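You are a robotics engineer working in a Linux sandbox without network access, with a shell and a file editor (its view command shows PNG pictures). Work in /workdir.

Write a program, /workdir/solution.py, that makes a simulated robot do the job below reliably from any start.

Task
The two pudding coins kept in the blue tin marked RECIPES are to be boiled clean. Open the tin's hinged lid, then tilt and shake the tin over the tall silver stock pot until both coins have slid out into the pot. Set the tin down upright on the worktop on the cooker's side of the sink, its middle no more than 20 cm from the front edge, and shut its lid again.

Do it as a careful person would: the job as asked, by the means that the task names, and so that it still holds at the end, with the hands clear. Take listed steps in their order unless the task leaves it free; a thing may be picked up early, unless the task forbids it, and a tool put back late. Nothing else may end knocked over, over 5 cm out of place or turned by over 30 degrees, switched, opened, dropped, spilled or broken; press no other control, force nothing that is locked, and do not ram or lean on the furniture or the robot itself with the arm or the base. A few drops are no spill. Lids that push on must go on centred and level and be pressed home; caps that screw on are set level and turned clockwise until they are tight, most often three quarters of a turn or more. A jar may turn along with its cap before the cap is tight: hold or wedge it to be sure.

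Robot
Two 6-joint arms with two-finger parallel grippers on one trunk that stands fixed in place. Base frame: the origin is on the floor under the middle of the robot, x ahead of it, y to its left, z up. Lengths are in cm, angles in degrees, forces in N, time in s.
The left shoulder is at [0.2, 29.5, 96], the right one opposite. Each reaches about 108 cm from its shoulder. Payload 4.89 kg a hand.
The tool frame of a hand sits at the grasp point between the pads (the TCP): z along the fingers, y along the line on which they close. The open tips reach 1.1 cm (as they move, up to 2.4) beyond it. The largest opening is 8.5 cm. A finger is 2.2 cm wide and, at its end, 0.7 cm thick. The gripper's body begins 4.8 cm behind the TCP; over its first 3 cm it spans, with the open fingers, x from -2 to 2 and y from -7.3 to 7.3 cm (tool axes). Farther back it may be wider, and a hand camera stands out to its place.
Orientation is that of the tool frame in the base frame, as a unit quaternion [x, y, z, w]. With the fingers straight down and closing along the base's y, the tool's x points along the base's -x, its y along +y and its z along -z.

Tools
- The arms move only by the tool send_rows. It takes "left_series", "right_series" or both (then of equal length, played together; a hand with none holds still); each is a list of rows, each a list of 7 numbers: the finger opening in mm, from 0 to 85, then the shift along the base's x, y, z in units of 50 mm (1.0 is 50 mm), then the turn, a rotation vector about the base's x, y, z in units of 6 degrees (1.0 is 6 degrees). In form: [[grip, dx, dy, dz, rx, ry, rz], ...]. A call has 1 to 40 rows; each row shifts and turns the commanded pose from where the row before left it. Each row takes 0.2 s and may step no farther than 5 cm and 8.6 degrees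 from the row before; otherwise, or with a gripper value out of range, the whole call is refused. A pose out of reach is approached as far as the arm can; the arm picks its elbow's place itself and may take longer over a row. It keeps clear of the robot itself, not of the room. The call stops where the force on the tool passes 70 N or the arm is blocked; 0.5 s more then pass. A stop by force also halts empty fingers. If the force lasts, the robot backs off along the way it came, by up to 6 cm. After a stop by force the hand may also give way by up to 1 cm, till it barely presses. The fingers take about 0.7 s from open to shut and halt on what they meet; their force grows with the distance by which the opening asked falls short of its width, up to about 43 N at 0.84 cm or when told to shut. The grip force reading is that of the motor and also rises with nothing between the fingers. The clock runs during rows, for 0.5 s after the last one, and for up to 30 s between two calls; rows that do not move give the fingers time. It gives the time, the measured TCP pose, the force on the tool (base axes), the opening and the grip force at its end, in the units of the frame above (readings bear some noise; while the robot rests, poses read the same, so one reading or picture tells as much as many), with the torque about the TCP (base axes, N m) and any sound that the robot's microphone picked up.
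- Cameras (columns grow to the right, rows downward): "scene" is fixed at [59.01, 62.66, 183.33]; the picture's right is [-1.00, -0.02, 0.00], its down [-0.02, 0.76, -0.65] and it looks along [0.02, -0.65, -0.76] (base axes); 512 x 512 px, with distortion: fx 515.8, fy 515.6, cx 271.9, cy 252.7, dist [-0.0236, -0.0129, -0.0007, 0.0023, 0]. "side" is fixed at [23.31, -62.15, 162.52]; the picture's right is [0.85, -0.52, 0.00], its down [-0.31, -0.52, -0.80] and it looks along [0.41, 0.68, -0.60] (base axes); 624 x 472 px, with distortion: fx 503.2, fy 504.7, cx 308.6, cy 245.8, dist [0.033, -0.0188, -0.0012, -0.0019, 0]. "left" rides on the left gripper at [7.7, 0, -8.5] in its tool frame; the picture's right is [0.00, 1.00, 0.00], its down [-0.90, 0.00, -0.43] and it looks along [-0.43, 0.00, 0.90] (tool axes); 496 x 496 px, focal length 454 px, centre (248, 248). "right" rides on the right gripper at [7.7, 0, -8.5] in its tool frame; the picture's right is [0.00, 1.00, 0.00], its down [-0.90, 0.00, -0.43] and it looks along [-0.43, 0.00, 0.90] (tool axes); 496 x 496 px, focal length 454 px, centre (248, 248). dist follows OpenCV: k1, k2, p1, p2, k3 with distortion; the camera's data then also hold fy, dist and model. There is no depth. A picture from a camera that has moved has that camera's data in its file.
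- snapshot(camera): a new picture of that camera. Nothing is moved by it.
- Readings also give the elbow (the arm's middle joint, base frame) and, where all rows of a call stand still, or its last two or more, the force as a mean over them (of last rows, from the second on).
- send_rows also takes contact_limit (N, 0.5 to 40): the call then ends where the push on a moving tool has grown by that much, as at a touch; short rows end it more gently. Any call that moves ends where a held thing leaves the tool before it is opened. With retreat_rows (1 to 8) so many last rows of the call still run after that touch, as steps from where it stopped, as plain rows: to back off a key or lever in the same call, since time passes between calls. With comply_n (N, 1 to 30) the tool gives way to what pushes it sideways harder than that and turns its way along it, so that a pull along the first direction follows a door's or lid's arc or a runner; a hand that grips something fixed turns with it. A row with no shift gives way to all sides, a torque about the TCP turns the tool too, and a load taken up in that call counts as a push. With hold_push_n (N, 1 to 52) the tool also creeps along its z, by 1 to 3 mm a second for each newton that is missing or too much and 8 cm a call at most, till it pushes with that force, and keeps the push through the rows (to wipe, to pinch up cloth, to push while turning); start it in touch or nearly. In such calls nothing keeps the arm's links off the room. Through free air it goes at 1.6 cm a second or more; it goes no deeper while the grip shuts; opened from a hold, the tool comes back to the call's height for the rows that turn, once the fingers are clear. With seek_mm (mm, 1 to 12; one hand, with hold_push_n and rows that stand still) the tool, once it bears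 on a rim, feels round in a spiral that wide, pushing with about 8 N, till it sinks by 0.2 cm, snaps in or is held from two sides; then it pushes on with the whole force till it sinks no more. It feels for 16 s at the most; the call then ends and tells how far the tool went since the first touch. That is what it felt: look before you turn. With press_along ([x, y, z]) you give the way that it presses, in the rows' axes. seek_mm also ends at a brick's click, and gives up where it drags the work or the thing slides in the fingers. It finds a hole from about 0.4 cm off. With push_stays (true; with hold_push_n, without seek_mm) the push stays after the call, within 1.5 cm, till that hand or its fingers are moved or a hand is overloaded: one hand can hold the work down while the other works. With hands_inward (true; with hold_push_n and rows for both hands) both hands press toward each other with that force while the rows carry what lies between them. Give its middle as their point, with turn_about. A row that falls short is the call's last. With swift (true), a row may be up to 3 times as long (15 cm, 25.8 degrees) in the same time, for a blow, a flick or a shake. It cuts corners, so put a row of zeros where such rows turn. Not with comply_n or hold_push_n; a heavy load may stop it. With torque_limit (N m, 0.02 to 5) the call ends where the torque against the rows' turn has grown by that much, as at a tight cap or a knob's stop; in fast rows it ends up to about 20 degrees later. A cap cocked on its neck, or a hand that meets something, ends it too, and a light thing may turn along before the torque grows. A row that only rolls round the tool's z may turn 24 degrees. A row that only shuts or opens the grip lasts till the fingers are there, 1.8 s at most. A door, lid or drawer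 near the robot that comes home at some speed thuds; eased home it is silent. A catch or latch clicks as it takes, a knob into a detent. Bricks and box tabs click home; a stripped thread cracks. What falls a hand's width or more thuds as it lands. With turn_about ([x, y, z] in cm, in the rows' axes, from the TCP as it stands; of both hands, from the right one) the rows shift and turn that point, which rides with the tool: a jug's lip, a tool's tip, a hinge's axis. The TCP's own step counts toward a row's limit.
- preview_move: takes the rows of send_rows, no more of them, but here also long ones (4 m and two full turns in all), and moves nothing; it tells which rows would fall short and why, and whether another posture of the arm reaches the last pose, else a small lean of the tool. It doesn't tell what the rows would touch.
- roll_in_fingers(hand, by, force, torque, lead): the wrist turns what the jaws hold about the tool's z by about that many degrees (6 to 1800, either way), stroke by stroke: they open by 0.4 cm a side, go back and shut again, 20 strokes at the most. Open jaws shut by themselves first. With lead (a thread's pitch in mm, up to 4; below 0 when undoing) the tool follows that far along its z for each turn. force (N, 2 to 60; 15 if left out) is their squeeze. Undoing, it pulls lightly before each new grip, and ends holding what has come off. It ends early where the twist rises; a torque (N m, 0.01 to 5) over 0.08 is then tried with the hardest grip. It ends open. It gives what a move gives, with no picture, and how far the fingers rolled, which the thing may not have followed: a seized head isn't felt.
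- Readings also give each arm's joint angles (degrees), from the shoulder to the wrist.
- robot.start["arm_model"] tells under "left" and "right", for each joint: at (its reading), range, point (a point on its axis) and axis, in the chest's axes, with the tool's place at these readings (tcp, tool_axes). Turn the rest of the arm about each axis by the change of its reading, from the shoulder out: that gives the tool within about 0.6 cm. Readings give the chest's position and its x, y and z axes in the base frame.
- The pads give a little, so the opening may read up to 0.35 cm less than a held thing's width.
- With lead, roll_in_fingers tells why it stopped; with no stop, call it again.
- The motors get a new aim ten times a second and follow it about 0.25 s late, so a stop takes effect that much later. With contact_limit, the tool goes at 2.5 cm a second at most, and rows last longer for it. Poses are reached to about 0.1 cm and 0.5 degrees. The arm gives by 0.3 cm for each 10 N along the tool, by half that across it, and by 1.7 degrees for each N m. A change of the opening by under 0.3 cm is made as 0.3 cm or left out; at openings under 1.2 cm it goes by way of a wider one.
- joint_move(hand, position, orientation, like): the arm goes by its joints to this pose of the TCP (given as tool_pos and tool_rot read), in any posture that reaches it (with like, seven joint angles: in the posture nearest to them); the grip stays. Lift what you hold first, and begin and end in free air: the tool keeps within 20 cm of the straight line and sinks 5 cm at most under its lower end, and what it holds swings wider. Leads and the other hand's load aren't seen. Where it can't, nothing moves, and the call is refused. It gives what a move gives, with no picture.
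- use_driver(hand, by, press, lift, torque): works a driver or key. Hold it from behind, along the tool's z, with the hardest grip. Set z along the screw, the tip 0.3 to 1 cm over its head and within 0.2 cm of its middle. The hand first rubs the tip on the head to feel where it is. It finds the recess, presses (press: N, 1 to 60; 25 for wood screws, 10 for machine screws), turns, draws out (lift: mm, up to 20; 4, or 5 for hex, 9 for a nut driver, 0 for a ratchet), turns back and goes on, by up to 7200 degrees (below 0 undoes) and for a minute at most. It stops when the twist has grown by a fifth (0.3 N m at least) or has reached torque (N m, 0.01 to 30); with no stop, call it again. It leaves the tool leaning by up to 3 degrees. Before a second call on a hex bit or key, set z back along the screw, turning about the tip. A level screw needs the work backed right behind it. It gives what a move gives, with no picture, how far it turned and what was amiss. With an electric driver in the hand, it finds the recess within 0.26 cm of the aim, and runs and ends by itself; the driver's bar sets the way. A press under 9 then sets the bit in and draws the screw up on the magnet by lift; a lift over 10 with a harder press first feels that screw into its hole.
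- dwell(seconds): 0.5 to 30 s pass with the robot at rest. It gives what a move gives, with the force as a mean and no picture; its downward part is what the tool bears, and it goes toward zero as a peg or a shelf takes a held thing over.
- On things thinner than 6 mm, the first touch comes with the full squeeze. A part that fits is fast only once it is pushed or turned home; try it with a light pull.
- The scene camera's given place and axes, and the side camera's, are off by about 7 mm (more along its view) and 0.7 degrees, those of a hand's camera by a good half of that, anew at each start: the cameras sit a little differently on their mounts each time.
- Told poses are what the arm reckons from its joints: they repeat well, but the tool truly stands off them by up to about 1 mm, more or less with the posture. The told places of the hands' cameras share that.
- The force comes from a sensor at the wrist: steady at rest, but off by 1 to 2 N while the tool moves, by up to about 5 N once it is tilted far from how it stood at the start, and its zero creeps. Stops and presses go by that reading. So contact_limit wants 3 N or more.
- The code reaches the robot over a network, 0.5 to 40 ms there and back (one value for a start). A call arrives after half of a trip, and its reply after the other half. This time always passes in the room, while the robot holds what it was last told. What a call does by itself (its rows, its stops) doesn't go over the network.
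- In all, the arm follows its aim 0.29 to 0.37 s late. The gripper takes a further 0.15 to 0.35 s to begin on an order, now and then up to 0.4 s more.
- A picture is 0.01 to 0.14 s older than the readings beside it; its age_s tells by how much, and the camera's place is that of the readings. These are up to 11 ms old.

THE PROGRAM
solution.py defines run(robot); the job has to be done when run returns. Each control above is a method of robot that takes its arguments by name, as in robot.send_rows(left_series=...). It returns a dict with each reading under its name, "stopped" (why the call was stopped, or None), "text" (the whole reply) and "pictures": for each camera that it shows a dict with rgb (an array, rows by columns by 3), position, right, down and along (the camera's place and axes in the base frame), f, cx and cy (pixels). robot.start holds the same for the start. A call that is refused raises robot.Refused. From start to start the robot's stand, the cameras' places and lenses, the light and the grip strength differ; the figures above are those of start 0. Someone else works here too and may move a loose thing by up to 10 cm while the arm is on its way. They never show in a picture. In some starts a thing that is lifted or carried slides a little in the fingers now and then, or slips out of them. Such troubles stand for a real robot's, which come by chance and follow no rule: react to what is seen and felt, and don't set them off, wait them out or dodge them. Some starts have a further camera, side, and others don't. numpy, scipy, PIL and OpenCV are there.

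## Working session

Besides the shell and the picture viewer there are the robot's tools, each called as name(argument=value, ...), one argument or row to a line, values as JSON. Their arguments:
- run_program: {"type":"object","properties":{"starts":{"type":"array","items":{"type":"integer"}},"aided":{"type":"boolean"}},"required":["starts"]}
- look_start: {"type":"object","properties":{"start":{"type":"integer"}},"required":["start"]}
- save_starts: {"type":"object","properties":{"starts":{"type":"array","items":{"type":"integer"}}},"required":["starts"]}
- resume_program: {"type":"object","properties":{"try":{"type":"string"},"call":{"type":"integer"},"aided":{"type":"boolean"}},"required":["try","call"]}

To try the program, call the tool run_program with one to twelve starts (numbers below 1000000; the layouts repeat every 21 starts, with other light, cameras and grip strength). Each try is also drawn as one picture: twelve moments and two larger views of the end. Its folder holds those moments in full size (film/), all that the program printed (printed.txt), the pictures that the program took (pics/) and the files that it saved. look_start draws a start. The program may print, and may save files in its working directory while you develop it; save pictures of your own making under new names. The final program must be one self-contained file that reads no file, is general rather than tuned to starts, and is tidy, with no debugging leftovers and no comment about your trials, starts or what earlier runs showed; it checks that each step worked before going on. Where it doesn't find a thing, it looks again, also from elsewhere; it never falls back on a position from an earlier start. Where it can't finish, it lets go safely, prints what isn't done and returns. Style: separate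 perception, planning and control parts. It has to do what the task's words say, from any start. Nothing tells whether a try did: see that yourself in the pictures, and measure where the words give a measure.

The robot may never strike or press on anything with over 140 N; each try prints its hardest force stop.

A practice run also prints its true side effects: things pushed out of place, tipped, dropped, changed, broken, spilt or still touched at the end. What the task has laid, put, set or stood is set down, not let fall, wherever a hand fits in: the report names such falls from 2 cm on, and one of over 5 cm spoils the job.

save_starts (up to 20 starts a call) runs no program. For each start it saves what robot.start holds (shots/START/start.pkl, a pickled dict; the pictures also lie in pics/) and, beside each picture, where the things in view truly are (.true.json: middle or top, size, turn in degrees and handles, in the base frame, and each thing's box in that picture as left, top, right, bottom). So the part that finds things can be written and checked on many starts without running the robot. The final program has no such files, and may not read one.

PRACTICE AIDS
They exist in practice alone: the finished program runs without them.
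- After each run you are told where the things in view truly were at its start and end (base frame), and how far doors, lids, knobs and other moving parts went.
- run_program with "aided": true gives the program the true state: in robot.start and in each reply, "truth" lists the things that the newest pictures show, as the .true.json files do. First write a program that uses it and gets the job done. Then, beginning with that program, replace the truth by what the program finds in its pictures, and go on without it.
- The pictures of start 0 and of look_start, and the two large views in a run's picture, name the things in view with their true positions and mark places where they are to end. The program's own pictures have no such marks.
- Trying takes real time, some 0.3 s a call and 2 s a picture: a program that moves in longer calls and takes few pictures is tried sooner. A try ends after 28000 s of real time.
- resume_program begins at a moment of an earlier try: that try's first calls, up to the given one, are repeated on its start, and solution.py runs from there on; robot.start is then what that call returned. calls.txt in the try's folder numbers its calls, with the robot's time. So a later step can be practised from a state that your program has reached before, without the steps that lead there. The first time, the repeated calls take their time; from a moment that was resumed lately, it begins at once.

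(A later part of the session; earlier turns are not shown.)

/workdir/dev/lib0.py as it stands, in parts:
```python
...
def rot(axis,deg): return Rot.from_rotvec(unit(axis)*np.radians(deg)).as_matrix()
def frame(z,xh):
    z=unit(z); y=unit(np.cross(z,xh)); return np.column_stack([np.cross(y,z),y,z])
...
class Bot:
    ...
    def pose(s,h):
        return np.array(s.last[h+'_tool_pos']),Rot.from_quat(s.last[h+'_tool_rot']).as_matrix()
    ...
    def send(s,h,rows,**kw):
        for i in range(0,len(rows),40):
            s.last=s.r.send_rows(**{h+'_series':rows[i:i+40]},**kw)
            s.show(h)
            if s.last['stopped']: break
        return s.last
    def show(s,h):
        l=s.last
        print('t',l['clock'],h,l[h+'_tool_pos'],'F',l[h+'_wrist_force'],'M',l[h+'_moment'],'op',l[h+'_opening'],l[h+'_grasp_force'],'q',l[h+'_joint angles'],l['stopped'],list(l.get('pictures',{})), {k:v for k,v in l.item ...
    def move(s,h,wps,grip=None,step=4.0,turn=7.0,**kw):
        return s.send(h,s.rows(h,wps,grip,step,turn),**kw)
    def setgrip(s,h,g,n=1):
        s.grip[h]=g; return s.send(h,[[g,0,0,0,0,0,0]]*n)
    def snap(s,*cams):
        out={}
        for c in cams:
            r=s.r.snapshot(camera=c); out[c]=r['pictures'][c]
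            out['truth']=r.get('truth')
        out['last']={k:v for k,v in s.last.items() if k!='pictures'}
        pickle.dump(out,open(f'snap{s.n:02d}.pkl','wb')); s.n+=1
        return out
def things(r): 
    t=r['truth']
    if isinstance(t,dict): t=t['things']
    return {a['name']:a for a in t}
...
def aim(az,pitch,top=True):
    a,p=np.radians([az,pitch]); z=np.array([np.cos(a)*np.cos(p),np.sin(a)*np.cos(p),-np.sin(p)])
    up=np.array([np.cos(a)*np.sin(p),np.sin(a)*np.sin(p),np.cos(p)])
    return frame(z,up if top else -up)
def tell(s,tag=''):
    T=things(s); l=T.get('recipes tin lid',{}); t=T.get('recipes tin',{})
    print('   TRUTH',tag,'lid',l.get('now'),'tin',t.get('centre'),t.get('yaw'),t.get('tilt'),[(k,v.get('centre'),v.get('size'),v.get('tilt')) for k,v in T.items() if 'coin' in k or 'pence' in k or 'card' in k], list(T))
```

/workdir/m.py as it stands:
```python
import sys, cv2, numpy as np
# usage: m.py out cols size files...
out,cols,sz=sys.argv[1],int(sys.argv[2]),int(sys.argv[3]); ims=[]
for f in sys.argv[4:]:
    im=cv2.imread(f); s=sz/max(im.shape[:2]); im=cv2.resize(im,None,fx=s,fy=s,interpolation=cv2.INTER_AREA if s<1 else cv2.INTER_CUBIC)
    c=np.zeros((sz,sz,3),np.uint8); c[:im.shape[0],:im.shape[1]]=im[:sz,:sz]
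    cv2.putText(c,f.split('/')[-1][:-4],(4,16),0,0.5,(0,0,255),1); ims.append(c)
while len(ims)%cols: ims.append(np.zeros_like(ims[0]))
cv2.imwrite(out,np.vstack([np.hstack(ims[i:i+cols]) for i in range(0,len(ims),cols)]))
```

run_program(
  starts=[0],
  aided=true,
)

```text
start 0: the program ran to its end; ended at 24 s after 26 calls; force stops 0; side effects: none; picture: runs/004_start0/film.png
truly, at the start (base frame, cm): recipes tin lid middle [60.8, -15.0, 97.8], turned to -0.0 degrees (shut 0.0, open 105.0); recipes tin middle [61.0, -15.0, 93.7], turned -90.0 degrees; stock pot middle [86.0, 17.8, 104.7], turned -46.0 degrees; sink bench top [61.0, -7.0, 90.0], turned -90.0 degrees
truly, at the end (base frame, cm): recipes tin lid middle [68.3, -15.0, 103.4], turned to 105.0 degrees (shut 0.0, open 105.0); recipes tin middle [61.0, -15.0, 93.7], turned -90.0 degrees; stock pot middle [86.0, 17.8, 104.7], turned -46.0 degrees; coin middle [61.0, -17.0, 90.5], turned -90.0 degrees; coin middle [61.0, -13.0, 90.5], turned -90.0 degrees; sink bench top [61.0, -7.0, 90.0], turned -90.0 degrees; spoon middle [77.8, -30.0, 90.4], turned -28.0 degrees; steel pan middle [84.5, -11.3, 95.6], turned -90.0 degrees; dinner plate middle [84.3, -11.6, 91.2], turned -90.0 degrees; mug middle [94.1, -34.1, 95.3], turned -18.0 degrees; brown jar middle [83.5, -51.0, 81.5], turned -90.0 degrees; cold tap middle [96.3, -60.0, 105.2], turned to 0.0 degrees (shut 0.0, open 90.0); tap spout middle [93.5, -70.8, 114.1], turned to 22.0 degrees (shut -70.0, open 70.0)
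truly, parts that move: recipes tin lid turns from 0 (shut) to 105 (open) degrees: -0 at the start, -0 to 105 on the way, 105 at the end; cold tap turns from 0 (shut) to 90 (open) degrees: 0 at the start, 0 to 0 on the way, 0 at the end; tap spout turns from -70 (shut) to 70 (open) degrees: 22 at the start, 22 to 22 on the way, 22 at the end
d', 'recipes tin', 'stock pot', 'sink bench', 'spoon', 'steel pan', 'dinner plate', 'mug', 'brown jar', 'cold tap', 'tap spout']
t 12.7 left [52.16, -14.98, 96.42] F [-1.4, -0.9, 0.2] M [0.04, -0.07, -0.02] op 0.0 34.4 q [52.8, 36.0, 0.0, 96.9, 174.0, 130.6, -143.1] None [] {}
   TRUTH  lid -0.0 tin [61.0, -15.0, 93.7] -90.0 0 [] ['recipes tin lid', 'recipes tin', 'stock pot', 'sink bench', 'steel pan', 'spoon', 'dinner plate', 'mug', 'brown jar', 'cold tap', 'tap spout']
t 15.3 left [53.59, -14.99, 101.97] F [-1.4, -1.1, 0.1] M [0.04, -0.05, 0.0] op 0.0 34.7 q [51.8, 32.0, 0.0, 93.6, 167.4, 129.9, -144.2] None [] {}
   TRUTH  lid 22.1 tin [61.0, -15.0, 93.7] -90.0 0 [('coin', [61.0, -13.0, 90.5], [2.4, 2.4, 0.2], 0)] ['recipes tin lid', 'recipes tin', 'stock pot', 'coin', 'sink bench', 'steel pan', 'dinner plate', 'spoon', 'mug', 'brown jar', 'cold tap', 'tap spout']
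t 17.6 left [59.03, -15.03, 107.01] F [-2.1, -1.1, 0.1] M [0.03, -0.11, 0.0] op 0.0 34.6 q [48.2, 32.2, 0.0, 85.0, 160.6, 128.0, -147.3] None [] {}
   TRUTH  lid 60.5 tin [61.0, -15.0, 93.7] -90.0 0 [('coin', [61.0, -13.0, 90.5], [2.4, 2.4, 0.2], 0)] ['recipes tin lid', 'recipes tin', 'stock pot', 'coin', 'sink bench', 'steel pan', 'dinner plate', 'spoon', 'mug', 'brown jar', 'cold tap', 'tap spout']
t 18.9 left [56.9, -14.95, 105.43] F [-1.4, -0.8, 1.0] M [0.03, 0.07, 0.0] op 0.0 34.9 q [49.5, 31.6, 0.0, 88.6, 163.1, 128.7, -145.9] None [] {}
   TRUTH  lid 45.6 tin [61.0, -15.0, 93.7] -90.0 0 [('coin', [61.0, -13.0, 90.5], [2.4, 2.4, 0.2], 0)] ['recipes tin lid', 'recipes tin', 'stock pot', 'coin', 'sink bench', 'steel pan', 'dinner plate', 'spoon', 'mug', 'brown jar', 'cold tap', 'tap spout']
t 21.8 left [65.98, -15.08, 108.26] F [-1.6, -0.9, 0.1] M [0.03, -0.11, -0.03] op 0.0 34.1 q [43.8, 36.6, 0.0, 76.2, 158.7, 124.3, -151.4] None [] {}
   TRUTH  lid 105.0 tin [61.0, -15.0, 93.7] -90.0 0 [('coin', [61.0, -13.0, 90.5], [2.4, 2.4, 0.2], 0)] ['recipes tin lid', 'recipes tin', 'stock pot', 'coin', 'sink bench', 'steel pan', 'dinner plate', 'spoon', 'mug', 'brown jar', 'cold tap', 'tap spout']
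t 23.8 left [52.91, -14.93, 115.01] F [-0.4, -0.8, 0.4] M [0.1, -0.01, -0.01] op 8.52 0.1 q [44.6, 25.9, 0.0, 62.8, 103.4, 103.9, -137.5] None [] {}
   TRUTH  lid 105.0 tin [61.0, -15.0, 93.7] -90.0 0 [('coin', [61.0, -13.0, 90.5], [2.4, 2.4, 0.2], 0)] ['recipes tin lid', 'recipes tin', 'stock pot', 'coin', 'sink bench', 'spoon', 'steel pan', 'dinner plate', 'mug', 'brown jar', 'cold tap', 'tap spout']
```

```bash
cd /workdir; ls runs/004_start0/pics/*.png | tr '\n' ' '; P=runs/004_start0/pics; python3 m.py v/a.png 4 440 $(ls $P/*.png | grep -v 000_ | sed -n '1p;3p;5p;6p;8p;10p;12p;13p;14p;15p;16p;17p')
```

```text
runs/004_start0/pics/000_left.png runs/004_start0/pics/000_right.png runs/004_start0/pics/000_scene.png runs/004_start0/pics/000_side.png runs/004_start0/pics/004_left.png runs/004_start0/pics/005_right.png runs/004_start0/pics/007_left.png runs/004_start0/pics/008_right.png runs/004_start0/pics/010_left.png runs/004_start0/pics/011_right.png runs/004_start0/pics/014_left.png runs/004_start0/pics/015_right.png runs/004_start0/pics/017_left.png runs/004_start0/pics/018_right.png runs/004_start0/pics/020_right.png runs/004_start0/pics/023_left.png runs/004_start0/pics/024_right.png runs/004_start0/pics/026_left.png runs/004_start0/pics/027_right.png runs/004_start0/pics/028_scene.png runs/004_start0/pics/029_side.png 
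```

View /workdir/v/a.png

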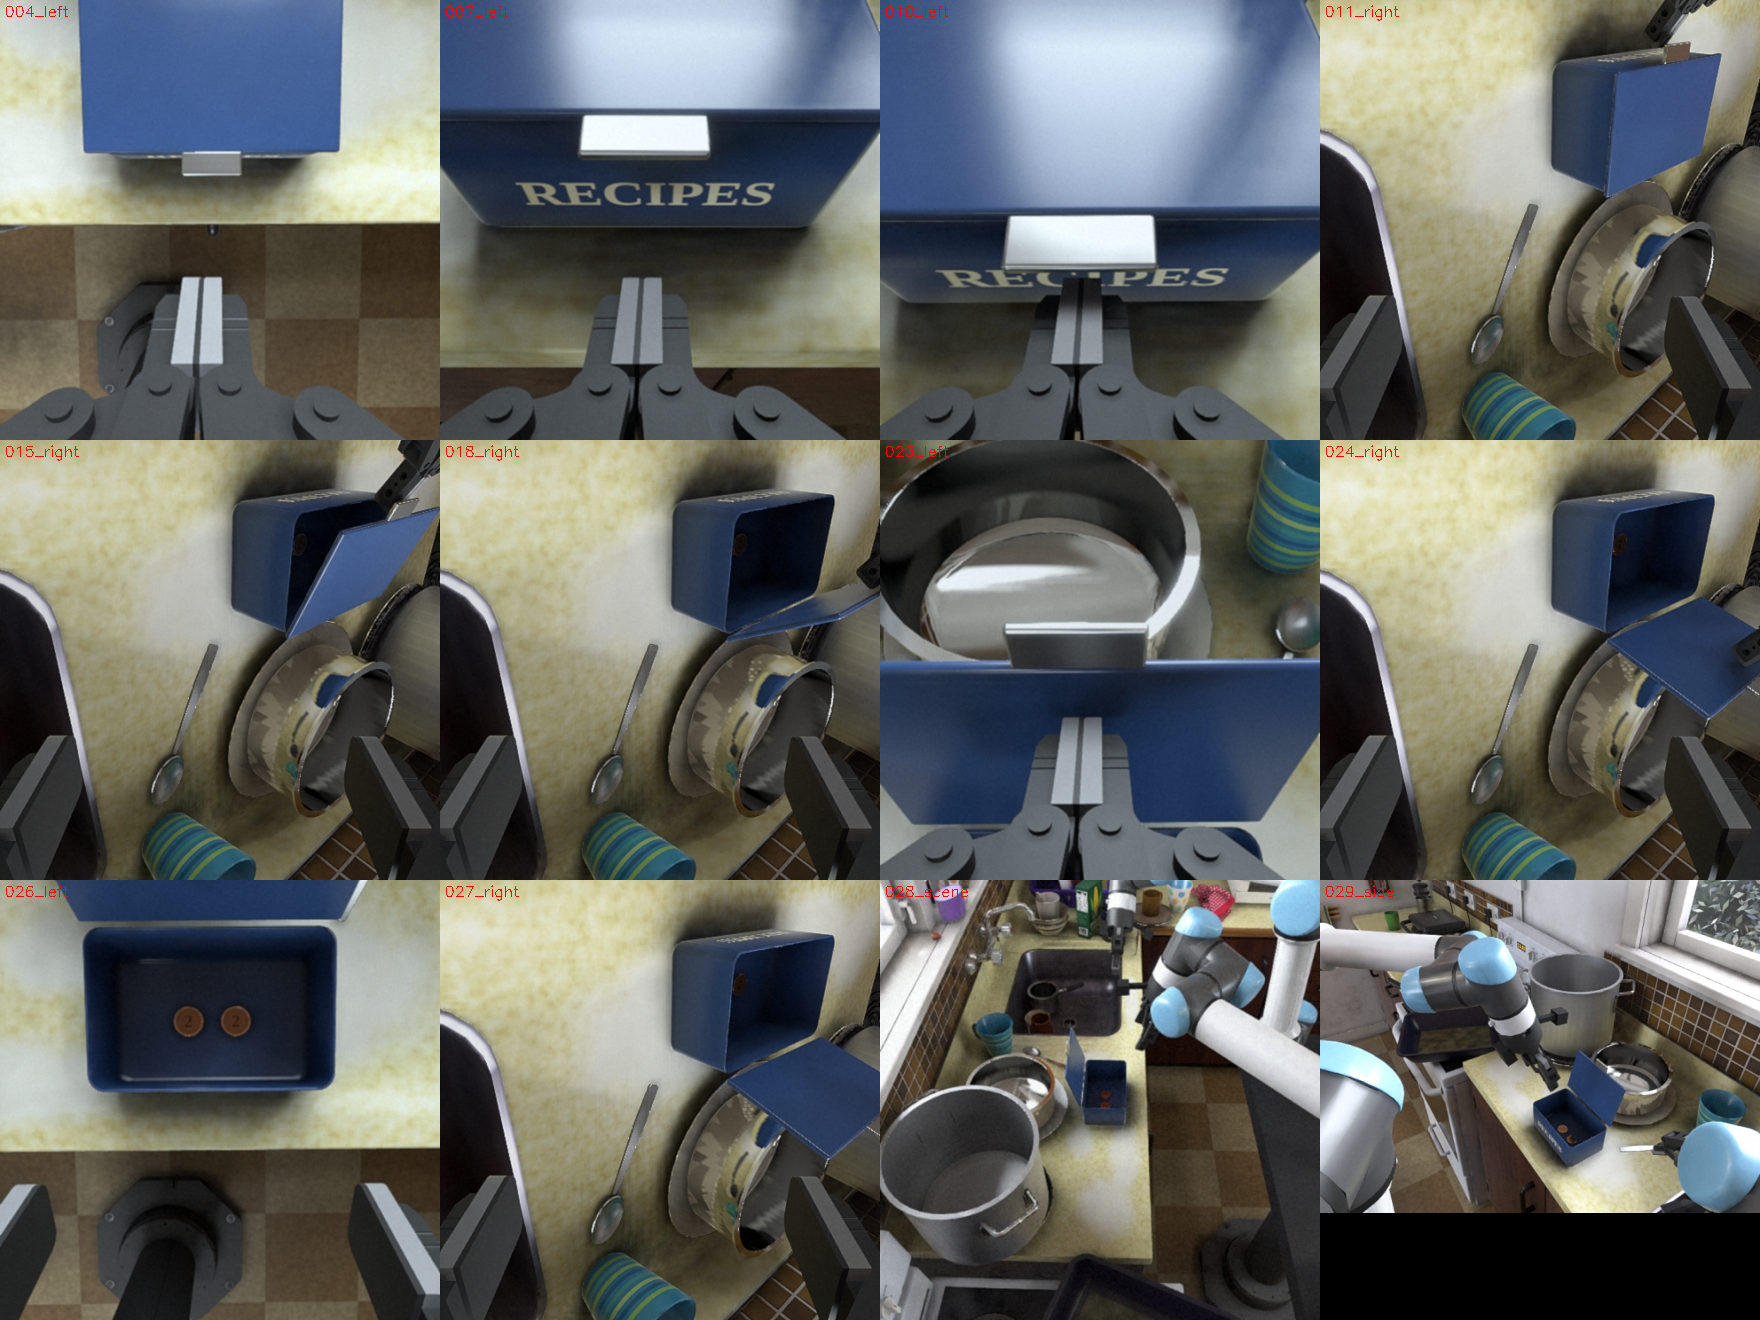

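```bash
cd /workdir; sed -i "s/, list(T))/)/; s/\[(k,v.get('centre'),v.get('size'),v.get('tilt')) for k,v in T.items() if 'coin' in k or 'pence' in k or 'card' in k\]/[(v.get('centre'),v.get('tilt')) for v in (s['truth']['things'] if isinstance(s['truth'],dict) else s['truth']) if v['name']=='coin']/" dev/lib0.py
sed -i "s/{k:v for k,v in l.items() if 'sound' in k or 'heard' in k})/[x for x in l['text'].split('\\\\n') if not x.startswith(('left','right','chest','clock'))])/" dev/lib0.py
cat > dev/e3.py <<'E'
def run(robot):
    b=Bot(robot)
    T=things(robot.start); c=np.array(T['recipes tin']['centre']); c[2]=90
    pot=np.array(T['stock pot']['centre']); pot[2]=116.3
    b.move('right',[(c+[-2,-36,30],frame([0.1,0.9,-1],-X))])
    b.move('left',[(np.array([42,5,135.]),aim(90,90)),(c+[-12,0,25],aim(0,70))],grip=0)
    R=aim(0,35); K=R@[1.1,0,2.3]; H=c+[5.7,0,7.7]
    def arc(th,r): return (H+r*np.array([-np.cos(np.radians(th)),0,np.sin(np.radians(th))])-K,R)
    b.move('left',[(c+[-10,0,6]-K,R)])
    b.move('left',[(c+[-6.3,0,6]-K,R),arc(0,11.9),arc(10,11.7),arc(20,11.3),arc(30,11),arc(40,10.5)]+[arc(t,10.3) for t in (50,60,70,80,90,100)],step=1)
    G=aim(0,55); g=np.array([0.8,8.4,5.0])
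    b.move('left',[arc(80,10.3),(c+g-10*G[:,2],G)],grip=35)
    tell(b.snap('left','right'))
    b.move('left',[(c+g,G)],step=1.5)
    tell(b.snap('left','right'))
    b.setgrip('left',0); b.setgrip('left',0,3)
    tell(b.snap('left','right'))
    b.move('left',[(c+g+[0,0,4],G)],step=1); b.setgrip('left',0,3)
    tell(b.snap('left','right'))
    s=np.array([48,0,127.])
    b.move('left',[(c+g+[-3,0,20],aim(0,70)),(s,aim(0,90)),(s,aim(80,90)),(s,aim(-25,90,False))],step=2.5,turn=6)
    tell(b.snap('left','right','scene'))
    az=-25; fw=rot(Z,az)@X
    def pour(t):
        Rt=rot(Z,az+180)@rot(Y,t); a=np.radians(t-75)
        hinge=pot+fw*(2+5.7*np.cos(a))+Z*max(6,2.5+13*np.sin(a))
        return hinge+Rt@(g-[5.7,0,7.7]),Rt@G
    b.move('left',[pour(65)],step=2.5,turn=4)
    tell(b.snap('left','scene'))
    for ts in ((75,90),(100,),(110,),(120,),(130,),(140,)):
        b.move('left',[pour(t) for t in ts],step=2,turn=3); b.setgrip('left',0,3)
        tell(b.snap('left','scene'),ts)
    b.snap('side','right')
E
cat dev/lib0.py dev/e3.py > solution.py
```

```text
(no output)
```

run_program(
  starts=[0],
  aided=true,
)

```text
start 0: the program ran to its end; ended at 58 s after 52 calls; force stops 0; side effects: recipes tin tipped; recipes tin is still touched; picture: runs/005_start0/film.png
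truly, at the start (base frame, cm): recipes tin lid middle [60.8, -15.0, 97.8], turned to -0.0 degrees (shut 0.0, open 105.0); recipes tin middle [61.0, -15.0, 93.7], turned -90.0 degrees; stock pot middle [86.0, 17.8, 104.7], turned -46.0 degrees; sink bench top [61.0, -7.0, 90.0], turned -90.0 degrees
truly, at the end (base frame, cm): recipes tin lid middle [88.3, 16.5, 125.0], turned to 105.0 degrees (shut 0.0, open 105.0); recipes tin middle [88.7, 16.4, 137.1], turned 65.0 degrees; stock pot middle [86.0, 17.8, 104.7], turned -46.0 degrees; coin middle [90.5, 12.2, 93.6], turned 116.0 degrees; sink bench top [61.0, -7.0, 90.0], turned -90.0 degrees; tap spout middle [93.5, -70.8, 114.1], turned to 22.0 degrees (shut -70.0, open 70.0); cold tap middle [96.3, -60.0, 105.2], turned to 0.0 degrees (shut 0.0, open 90.0); spoon middle [77.8, -30.0, 90.4], turned -28.0 degrees; dinner plate middle [84.5, 15.2, 91.9], turned -90.0 degrees
truly, parts that move: recipes tin lid turns from 0 (shut) to 105 (open) degrees: -0 at the start, -0 to 105 on the way, 105 at the end; tap spout turns from -70 (shut) to 70 (open) degrees: 22 at the start, 22 to 22 on the way, 22 at the end; cold tap turns from 0 (shut) to 90 (open) degrees: 0 at the start, 0 to 0 on the way, 0 at the end; back right ring dial turns from 0 (shut) to 210 (open) degrees: 0 at the start, 0 to 0 on the way, 0 at the end
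, 0.1, 0.02] op 0.29 38.0 q [16.3, 53.3, 0.0, 1.2, 77.9, 86.6, -7.9] None [] []
   TRUTH  lid 105.0 tin [88.2, 10.7, 125.3] 65.0 58 [([89.8, 12.6, 120.2], 58), ([88.1, 8.9, 120.2], 58)]
t 42.9 left [91.64, 6.06, 127.0] F [-6.6, 1.2, -5.5] M [-0.39, 0.47, 0.88] op 0.67 43.4 q [12.0, 39.8, 0.0, 43.6, 136.7, 80.6, -6.3] None [] []
t 44.1 left [91.64, 6.06, 127.01] F [-6.7, 1.4, -5.3] M [-0.4, 0.51, 0.87] op 0.67 42.9 q [12.0, 39.8, 0.0, 43.5, 136.7, 80.7, -6.3] None [] []
   TRUTH (75, 90) lid 105.0 tin [95.6, 13.4, 126.1] 73.0 90 [([99.2, 14.3, 121.8], 90), ([98.0, 10.5, 122.4], 90)]
t 45.6 left [90.67, 6.35, 129.59] F [-3.0, -0.1, -4.4] M [-0.29, 0.09, 0.44] op 0.31 38.3 q [10.9, 36.2, 0.0, 53.7, 155.1, 76.6, -6.9] None [] []
t 46.9 left [90.62, 6.34, 129.67] F [-2.6, 0.2, -3.7] M [-0.26, 0.16, 0.41] op 0.31 38.4 q [10.9, 36.2, 0.0, 53.6, 155.1, 76.5, -7.0] None [] ['heard: thud']
   TRUTH (100,) lid 105.0 tin [95.5, 13.1, 130.3] 64.0 102 [([90.5, 12.2, 93.6], 180)]
t 48.4 left [89.28, 7.0, 131.86] F [-2.2, -0.8, -4.0] M [-0.31, -0.12, 0.12] op 0.31 38.0 q [10.3, 34.1, 0.0, 59.8, 168.4, 75.2, -4.4] None [] []
t 49.7 left [89.3, 6.99, 131.79] F [-2.2, -1.0, -3.9] M [-0.3, -0.11, 0.14] op 0.31 38.3 q [10.3, 34.2, 0.0, 59.8, 168.4, 75.2, -4.4] None [] ['heard: thud']
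   TRUTH (110,) lid 105.0 tin [94.1, 13.8, 132.6] 64.0 111 [([90.5, 12.2, 93.6], 180)]
t 51.2 left [87.8, 7.64, 133.57] F [-2.6, -0.3, -4.5] M [-0.4, -0.14, 0.04] op 0.31 38.3 q [10.0, 33.7, 0.0, 64.7, 183.4, 75.1, -1.1] None [] []
t 52.5 left [87.79, 7.62, 133.58] F [-2.7, -0.4, -4.3] M [-0.38, -0.12, 0.07] op 0.31 38.2 q [10.0, 33.7, 0.0, 64.7, 183.3, 75.1, -1.1] None [] []
   TRUTH (120,) lid 105.0 tin [92.4, 14.6, 134.6] 65.0 121 [([90.5, 12.2, 93.6], 180)]
t 54.0 left [86.27, 8.4, 134.88] F [-3.3, -0.4, -4.4] M [-0.39, -0.09, 0.1] op 0.31 38.7 q [9.6, 34.3, 0.0, 67.7, 196.9, 74.8, 1.1] None [] []
t 55.3 left [86.28, 8.42, 134.92] F [-3.3, -0.3, -4.5] M [-0.39, -0.09, 0.08] op 0.31 38.4 q [9.6, 34.3, 0.0, 67.6, 196.8, 74.8, 1.1] None [] []
   TRUTH (130,) lid 105.0 tin [90.6, 15.5, 136.1] 65.0 131 [([90.5, 12.2, 93.6], 180)]
t 56.8 left [84.57, 9.19, 135.83] F [-4.1, 0.0, -4.7] M [-0.42, -0.01, 0.09] op 0.31 38.5 q [9.2, 36.5, 0.0, 68.8, 211.1, 74.8, 4.4] None [] []
t 58.1 left [84.57, 9.18, 135.83] F [-3.9, 0.0, -4.7] M [-0.41, -0.01, 0.07] op 0.31 38.4 q [9.3, 36.5, 0.0, 68.8, 211.1, 74.8, 4.4] None [] []
   TRUTH (140,) lid 105.0 tin [88.7, 16.4, 137.1] 65.0 141 [([90.5, 12.2, 93.6], 180)]
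```

```bash
cd /workdir; head -30 runs/005_start0/printed.txt | cut -c1-230 | tail -26; P=runs/005_start0/pics; ls $P/*.png | xargs -n1 basename | tr '\n' ' '; python3 m.py v/a.png 4 440 $(ls $P/*.png | grep -v 000_ | sed -n '1p;3p;4p;7p;8p;9p;11p;12p;13p;14p;15p;16p;17p;24p;25p;26p')
```

```text
t 18.6 left [56.02, -6.61, 103.25] F [-0.3, -1.0, 0.9] M [0.1, 0.09, 0.01] op 3.48 0.0 q [40.5, 20.8, 0.0, 95.7, 144.8, 111.8, -145.1] None [] []
   TRUTH  lid 105.0 tin [61.0, -15.0, 93.7] -90.0 0 [([61.0, -17.0, 90.5], 0), ([61.0, -13.0, 90.5], 0)]
t 20.7 left [61.91, -6.6, 94.93] F [-1.0, -0.6, 0.4] M [0.04, -0.04, -0.01] op 3.48 0.1 q [37.2, 31.2, 0.0, 93.6, 153.8, 110.4, -148.4] None [] []
   TRUTH  lid 105.0 tin [61.0, -15.0, 93.7] -90.0 0 [([61.0, -13.0, 90.5], 0)]
t 22.3 left [61.92, -6.59, 94.92] F [-1.4, -0.6, 0.4] M [0.03, 0.01, 0.02] op 0.29 38.2 q [37.1, 31.2, 0.0, 93.7, 153.9, 110.4, -148.2] None [] []
t 23.5 left [61.93, -6.59, 94.92] F [-0.2, -0.9, 0.9] M [0.1, -0.19, 0.07] op 0.29 38.2 q [37.1, 31.2, 0.0, 93.7, 154.0, 110.3, -148.3] None [] []
   TRUTH  lid 105.0 tin [61.0, -15.0, 93.7] -90.0 0 [([61.0, -13.0, 90.5], 0)]
t 25.3 left [61.75, -6.54, 99.04] F [-1.0, -0.7, -1.8] M [0.29, -0.03, -0.02] op 0.29 37.8 q [37.1, 28.0, 0.0, 91.9, 148.9, 110.2, -148.2] None [] []
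t 26.5 left [61.75, -6.54, 99.02] F [-0.9, -0.8, -1.8] M [0.29, -0.03, -0.01] op 0.31 38.4 q [37.1, 28.0, 0.0, 91.9, 149.0, 110.2, -148.2] None [] []
   TRUTH  lid 105.0 tin [60.8, -14.9, 97.8] -90.0 0 [([60.8, -12.9, 94.6], 0)]
t 35.3 left [48.01, -0.07, 126.94] F [-0.4, -0.3, -2.4] M [-0.15, 0.05, 0.01] op 0.29 38.0 q [32.0, 15.5, 0.0, 53.3, 68.9, 90.0, 1.0] None [] []
t 36.1 left [48.01, -0.07, 126.97] F [-0.8, 0.4, -2.6] M [-0.25, -0.04, 0.02] op 0.29 38.9 q [31.9, 15.5, 0.0, 53.2, 68.8, 89.7, 6.7] None [] []
   TRUTH  lid 105.0 tin [52.7, 6.9, 125.7] 65.0 35 [([52.5, 9.6, 120.8], 35), ([50.7, 6.0, 120.8], 35)]
t 39.9 left [83.15, 3.91, 125.92] F [-0.2, -1.0, -2.7] M [-0.1, 0.1, 0.02] op 0.29 38.0 q [16.3, 53.3, 0.0, 1.2, 77.9, 86.6, -7.9] None [] []
   TRUTH  lid 105.0 tin [88.2, 10.7, 125.3] 65.0 58 [([89.8, 12.6, 120.2], 58), ([88.1, 8.9, 120.2], 58)]
t 42.9 left [91.64, 6.06, 127.0] F [-6.6, 1.2, -5.5] M [-0.39, 0.47, 0.88] op 0.67 43.4 q [12.0, 39.8, 0.0, 43.6, 136.7, 80.6, -6.3] None [] []
t 44.1 left [91.64, 6.06, 127.01] F [-6.7, 1.4, -5.3] M [-0.4, 0.51, 0.87] op 0.67 42.9 q [12.0, 39.8, 0.0, 43.5, 136.7, 80.7, -6.3] None [] []
   TRUTH (75, 90) lid 105.0 tin [95.6, 13.4, 126.1] 73.0 90 [([99.2, 14.3, 121.8], 90), ([98.0, 10.5, 122.4], 90)]
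t 45.6 left [90.67, 6.35, 129.59] F [-3.0, -0.1, -4.4] M [-0.29, 0.09, 0.44] op 0.31 38.3 q [10.9, 36.2, 0.0, 53.7, 155.1, 76.6, -6.9] None [] []
t 46.9 left [90.62, 6.34, 129.67] F [-2.6, 0.2, -3.7] M [-0.26, 0.16, 0.41] op 0.31 38.4 q [10.9, 36.2, 0.0, 53.6, 155.1, 76.5, -7.0] None [] ['heard: thud']
   TRUTH (100,) lid 105.0 tin [95.5, 13.1, 130.3] 64.0 102 [([90.5, 12.2, 93.6], 180)]
t 48.4 left [89.28, 7.0, 131.86] F [-2.2, -0.8, -4.0] M [-0.31, -0.12, 0.12] op 0.31 38.0 q [10.3, 34.1, 0.0, 59.8, 168.4, 75.2, -4.4] None [] []
t 49.7 left [89.3, 6.99, 131.79] F [-2.2, -1.0, -3.9] M [-0.3, -0.11, 0.14] op 0.31 38.3 q [10.3, 34.2, 0.0, 59.8, 168.4, 75.2, -4.4] None [] ['heard: thud']
   TRUTH (110,) lid 105.0 tin [94.1, 13.8, 132.6] 64.0 111 [([90.5, 12.2, 93.6], 180)]
t 51.2 left [87.8, 7.64, 133.57] F [-2.6, -0.3, -4.5] M [-0.4, -0.14, 0.04] op 0.31 38.3 q [10.0, 33.7, 0.0, 64.7, 183.4, 75.1, -1.1] None [] []
t 52.5 left [87.79, 7.62, 133.58] F [-2.7, -0.4, -4.3] M [-0.38, -0.12, 0.07] op 0.31 38.2 q [10.0, 33.7, 0.0, 64.7, 183.3, 75.1, -1.1] None [] []
000_left.png 000_right.png 000_scene.png 000_side.png 008_left.png 009_right.png 011_left.png 012_right.png 016_left.png 017_right.png 020_left.png 021_right.png 025_left.png 026_right.png 027_scene.png 029_left.png 030_scene.png 033_left.png 034_scene.png 037_left.png 038_scene.png 041_left.png 042_scene.png 045_left.png 046_scene.png 049_left.png 050_scene.png 053_left.png 054_scene.png 055_side.png 056_right.png 
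```

View /workdir/v/a.png

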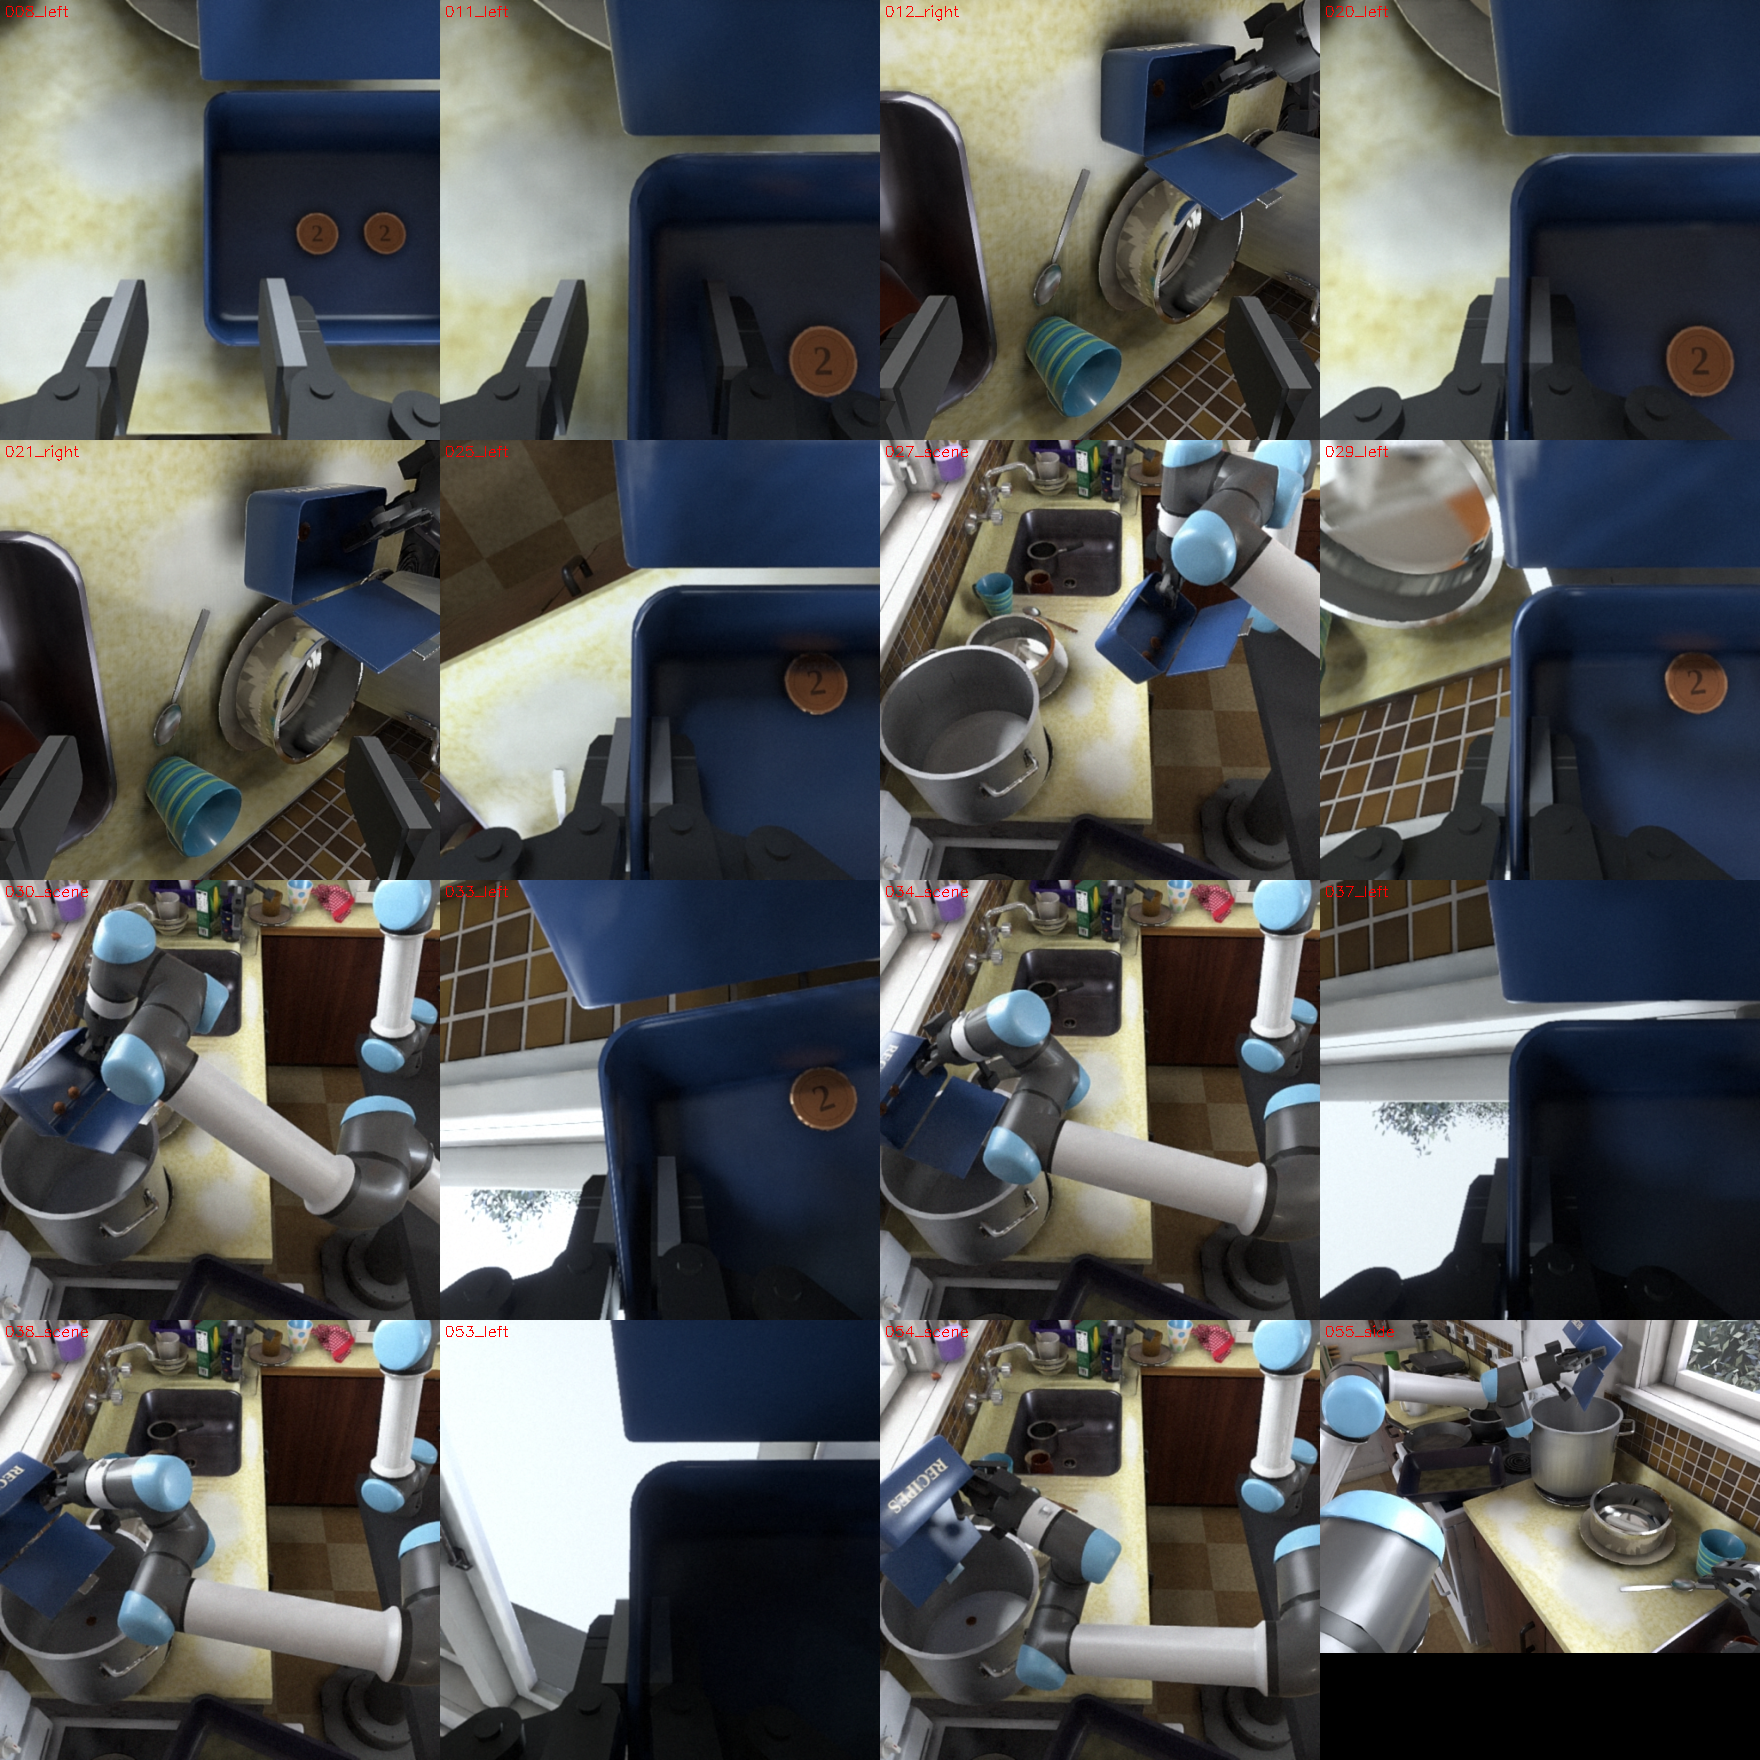

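```bash
cd /workdir; cat > dev/e4.py <<'E'
def tinpose(b,tag,cams=('scene','right')):
    s=b.snap(*cams); tell(s,tag); T=things(s); t=T['recipes tin']
    p,R=b.pose('left'); print('      in hand',((np.array(t['centre'])-p)@R).round(2),'pot',T['stock pot']['centre'])
    c=np.array(t['centre']); c[2]=90
    return c,rot(Z,t['yaw']+90),T
CORN=np.array([[x,y,z] for x in(-5.5,5.5) for y in(-8.5,8.5) for z in(0,7.5)]+[[8.8,y,18.9] for y in(-8.7,8.7)]+[[9.2,y,20.4] for y in(-2,2)])
def run(robot):
    b=Bot(robot)
    T=things(robot.start); c=np.array(T['recipes tin']['centre']); c[2]=90
    b.move('right',[(c+[-8,-36,32],frame([0.2,0.8,-1],-X))])
    b.move('left',[(np.array([42,5,135.]),aim(90,90)),(c+[-8,0,25],aim(0,70))],grip=0)
    c,W,T=tinpose(b,'look',('left','right','scene'))
    R=aim(0,35); K=R@[1.1,0,2.3]; H=np.array([5.7,0,7.7])
    def w(p,R): return c+W@np.array(p),W@R
    def arc(th,r): return w(H+r*np.array([-np.cos(np.radians(th)),0,np.sin(np.radians(th))])-K,R)
    b.move('left',[w([-11,0,8]-K,R)])
    c,W,T=tinpose(b,'prehook',('left','right','scene'))
    b.move('left',[w([-10,0,6]-K,R),w([-6.3,0,6]-K,R),arc(0,11.9),arc(10,11.7),arc(20,11.3),arc(30,11),arc(40,10.5)]+[arc(t,10.3) for t in (50,60,70,80,90,100)],step=1)
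    b.move('left',[arc(80,10.3),w([-8,0,25],aim(0,70))],grip=40)
    c,W,T=tinpose(b,'open',('left','right','scene'))
    G=aim(0,55,False); g=np.array([0.8,8.4,5.0])
    b.move('left',[w([-10,6,25],aim(0,70)@rot(Z,-90)),w(g-12*G[:,2],G)])
    c,W,T=tinpose(b,'pregrasp',('left','right','scene'))
    b.move('left',[w(g-9*G[:,2],G),w(g,G)],step=1.5)
    b.setgrip('left',0); b.setgrip('left',0,2)
    tinpose(b,'gripped',('left','right','scene'))
    b.move('left',[w(g+[0,0,4],G)],step=1); b.setgrip('left',0,3)
    _,_,T=tinpose(b,'lifted',('left','right','scene'))
    pot=np.array(T['stock pot']['centre']); pot[2]=116.3
    az=-20; E=np.array([5,-8,7.5])
    def hold(xy,pitch,roll,az,low=119.3):
        Rh=aim(az,pitch,False)@rot(Z,roll); Rt=Rh@G.T
        o=np.r_[xy[:2],0]-Rt@E; o[2]=low-(CORN@Rt.T)[:,2].min()
        return o+Rt@g,Rh
    ex=pot+[2,1.5,0]
    stage=pot+[-21,-26,0]
    way=[hold(stage,60,0,0)]+[hold(stage+(ex-stage)*f,60-15*f,128*f,az*f) for f in np.linspace(0,1,9)[1:]]
    b.move('left',way[:1],step=2.5,turn=4)
    tinpose(b,'staged',('left','right','scene'))
    b.move('left',way[1:],step=2.5,turn=5)
    tinpose(b,'over',('left','scene'))
    for ps in ((35,25,15),(10,5),(0,-5),(-10,-15,-20)):
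        b.move('left',[hold(ex,p,128,az,118.5) for p in ps],step=2,turn=2.5)
    tinpose(b,'poured',('left','side','scene') if 'side' in robot.start['pictures'] else ('left','scene'))
    u=(hold(ex,-20,128,az)[1]@G.T)[:,2]*1.5/5
    b.send('left',[[0,*(-u),0,0,0],[0,*u,0,0,0]]*4)
    tinpose(b,'shaken',('left','scene'))
    b.move('left',[hold(ex,p,128,az) for p in (-10,0,15,30)]+way[::-1],step=3,turn=6)
    c=c.copy(); c[1]=-10; W=np.eye(3)
    b.move('left',[w(g+[0,0,3],G)],step=2.5)
    tinpose(b,'down',('left','right','scene'))
    b.move('left',[w(g+[0,0,-1.5],G)],step=0.3,contact_limit=4)
    tinpose(b,'touched',('left','right','scene'))
    b.setgrip('left',40)
    p,R=b.pose('left')
    b.move('left',[(p-12*R[:,2],R)],step=2)
    b.move('left',[w([-10,6,25],aim(0,70)@rot(Z,-90)),w([-8,0,25],aim(0,70))])
    c,W,T=tinpose(b,'released',('left','right','scene'))
    def cage(th,pitch,r=12.4,back=0):
        Rh=aim(0,pitch)@rot(Z,-90); t=np.radians(th)
        return w(H+r*np.array([-np.cos(t),0,np.sin(t)])-back*Rh[:,2],Rh)
    b.move('left',[cage(104,70,back=6)],grip=35)
    tinpose(b,'precage',('left','right','scene'))
    b.move('left',[cage(104,70)],step=1)
    tinpose(b,'caged',('left','right','scene'))
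    b.move('left',[cage(t,np.interp(t,[0,104],[30,70]),np.interp(t,[0,30,104],[13.2,12.6,12.4])) for t in np.linspace(104,0,14)[1:]],step=1)
    tinpose(b,'closed',('left','right','scene'))
    b.move('left',[cage(0,30,13.2,5),w([-12,0,25],aim(0,70))],step=2)
    tinpose(b,'end',('left','right','scene'))
    b.move('left',[(pot+[-12,0,14],aim(-10,70))],grip=85)
    b.move('left',[(pot+[-4,0,14],aim(-10,65))],grip=85)
    tinpose(b,'pot',('left',))
E
sed -i "s/    s=b.snap(\*cams); tell(s,tag); T=things(s); t=T\['recipes tin'\]/    s=b.snap(*cams); tell(s,tag); T=things(s)\n    if 'recipes tin' not in T or 'stock pot' not in T: return None,None,T\n    t=T['recipes tin']/" dev/e4.py
cat dev/lib0.py dev/e4.py > solution.py
```

```text
(no output)
```

run_program(
  starts=[0],
  aided=true,
)

```text
start 0: the program ran to its end; ended at 96 s after 81 calls; force stops 1, the hardest at 81 N; side effects: striped mug tipped; bench spoon tipped; recipes tin tipped; pan plate was pushed out of place; bench spoon was pushed out of place; stock pot was pushed out of place; picture: runs/006_start0/film.png
truly, at the start (base frame, cm): recipes tin lid middle [60.8, -15.0, 97.8], turned to -0.0 degrees (shut 0.0, open 105.0); recipes tin middle [61.0, -15.0, 93.7], turned -90.0 degrees; stock pot middle [86.0, 17.8, 104.7], turned -46.0 degrees; sink bench top [61.0, -7.0, 90.0], turned -90.0 degrees
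truly, at the end (base frame, cm): recipes tin lid middle [93.8, -22.1, 96.1], turned to 3.8 degrees (shut 0.0, open 105.0); recipes tin middle [91.5, -18.3, 95.9], turned -148.0 degrees; stock pot middle [89.1, -15.5, 101.6], turned -75.0 degrees; sink bench top [61.0, -7.0, 90.0], turned -90.0 degrees; dinner plate middle [88.5, 18.8, 91.9], turned -34.0 degrees; dinner plate middle [88.6, 19.4, 91.2], turned -46.0 degrees; back right ring dial middle [94.5, 42.8, 105.8], turned to 0.0 degrees (shut 0.0, open 210.0); steel pan middle [83.8, -54.8, 94.3], turned -9.0 degrees; dinner plate middle [82.6, -53.7, 89.7], turned -24.0 degrees
truly, parts that move: recipes tin lid turns from 0 (shut) to 105 (open) degrees: -0 at the start, -0 to 105 on the way, 3.8 at the end; back right ring dial turns from 0 (shut) to 210 (open) degrees: 0 at the start, 0 to 0 on the way, 0 at the end
10.5] None [] ['heard: thud', 'hardest press of base, trunk or arm so far: 359 N', 'stops so far: 1, the hardest at 81 N']
t 76.4 left [52.96, -10.01, 114.86] F [-1.5, 0.1, -0.4] M [0.0, -0.07, -0.02] op 4.01 0.2 q [41.6, 20.0, 0.0, 71.5, 107.1, 103.6, -140.7] None [] ['hardest press of base, trunk or arm so far: 359 N', 'stops so far: 1, the hardest at 81 N']
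   TRUTH released lid -0.0 tin [67.4, -10.3, 98.4] -93.0 27 []
      in hand [ 7.76  0.27 20.47] pot [63.4, -13.3, 104.7]
t 79.8 left [73.89, -10.65, 115.53] F [-5.6, 0.1, 2.3] M [0.08, 0.09, 0.02] op 3.55 2.6 q [31.3, 45.8, 0.0, 30.1, 93.9, 98.9, -62.9] None [] ['hardest press of base, trunk or arm so far: 359 N', 'stops so far: 1, the hardest at 81 N']
   TRUTH precage lid 6.3 tin [81.8, -10.4, 96.0] -109.0 90 []
      in hand [ 0.87  0.71 21.04] pot [86.5, -11.8, 101.6]
t 82.0 left [76.09, -10.75, 109.65] F [-4.9, -1.2, 2.2] M [0.09, -0.01, 0.03] op 3.55 1.8 q [30.8, 48.4, 0.0, 33.9, 99.5, 99.4, -63.5] None [] ['hardest press of base, trunk or arm so far: 359 N', 'stops so far: 1, the hardest at 81 N']
   TRUTH caged lid 0.2 tin [83.9, -10.6, 96.0] -109.0 90 []
      in hand [ 0.44  2.76 15.48] pot [88.7, -12.0, 101.6]
t 88.0 left [59.77, -9.93, 97.84] F [-7.6, -1.1, 2.6] M [0.16, -0.2, -0.09] op 3.48 1.4 q [44.4, 37.2, 0.0, 98.9, 189.6, 125.1, -67.5] None [] ['hardest press of base, trunk or arm so far: 359 N', 'stops so far: 1, the hardest at 81 N']
   TRUTH closed lid -0.0 tin [74.4, -10.6, 99.4] -105.0 32 []
      in hand [ 0.24  8.47 12.05] pot [72.2, -12.9, 106.7]
t 92.2 left [55.73, -9.73, 114.83] F [-0.5, -0.2, 0.3] M [0.01, -0.05, -0.04] op 3.43 0.1 q [39.3, 21.8, 0.0, 69.3, 107.5, 101.6, -145.0] None [] ['hardest press of base, trunk or arm so far: 359 N', 'stops so far: 1, the hardest at 81 N']
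   TRUTH end lid 3.8 tin [91.5, -18.3, 95.9] -148.0 90 []
      in hand [27.51  6.84 30.12] pot [89.1, -15.5, 101.6]
t 94.7 left [71.6, 13.97, 128.28] F [0.3, -0.6, 0.0] M [0.08, 0.05, -0.01] op 8.52 0.0 q [12.9, 21.0, 0.0, 51.2, 92.1, 91.7, -175.5] None [] ['hardest press of base, trunk or arm so far: 359 N', 'stops so far: 1, the hardest at 81 N']
t 95.6 left [73.29, 14.34, 128.65] F [-0.1, -0.4, 0.1] M [0.04, 0.0, -0.02] op 8.52 0.2 q [12.4, 22.9, 0.0, 48.3, 92.1, 92.0, -175.6] None [] ['hardest press of base, trunk or arm so far: 359 N', 'stops so far: 1, the hardest at 81 N']
   TRUTH pot lid 3.8 tin [91.5, -18.3, 95.9] -148.0 90 []
      in hand [ 9.31 30.14 38.4 ] pot [89.1, -15.5, 101.6]
```

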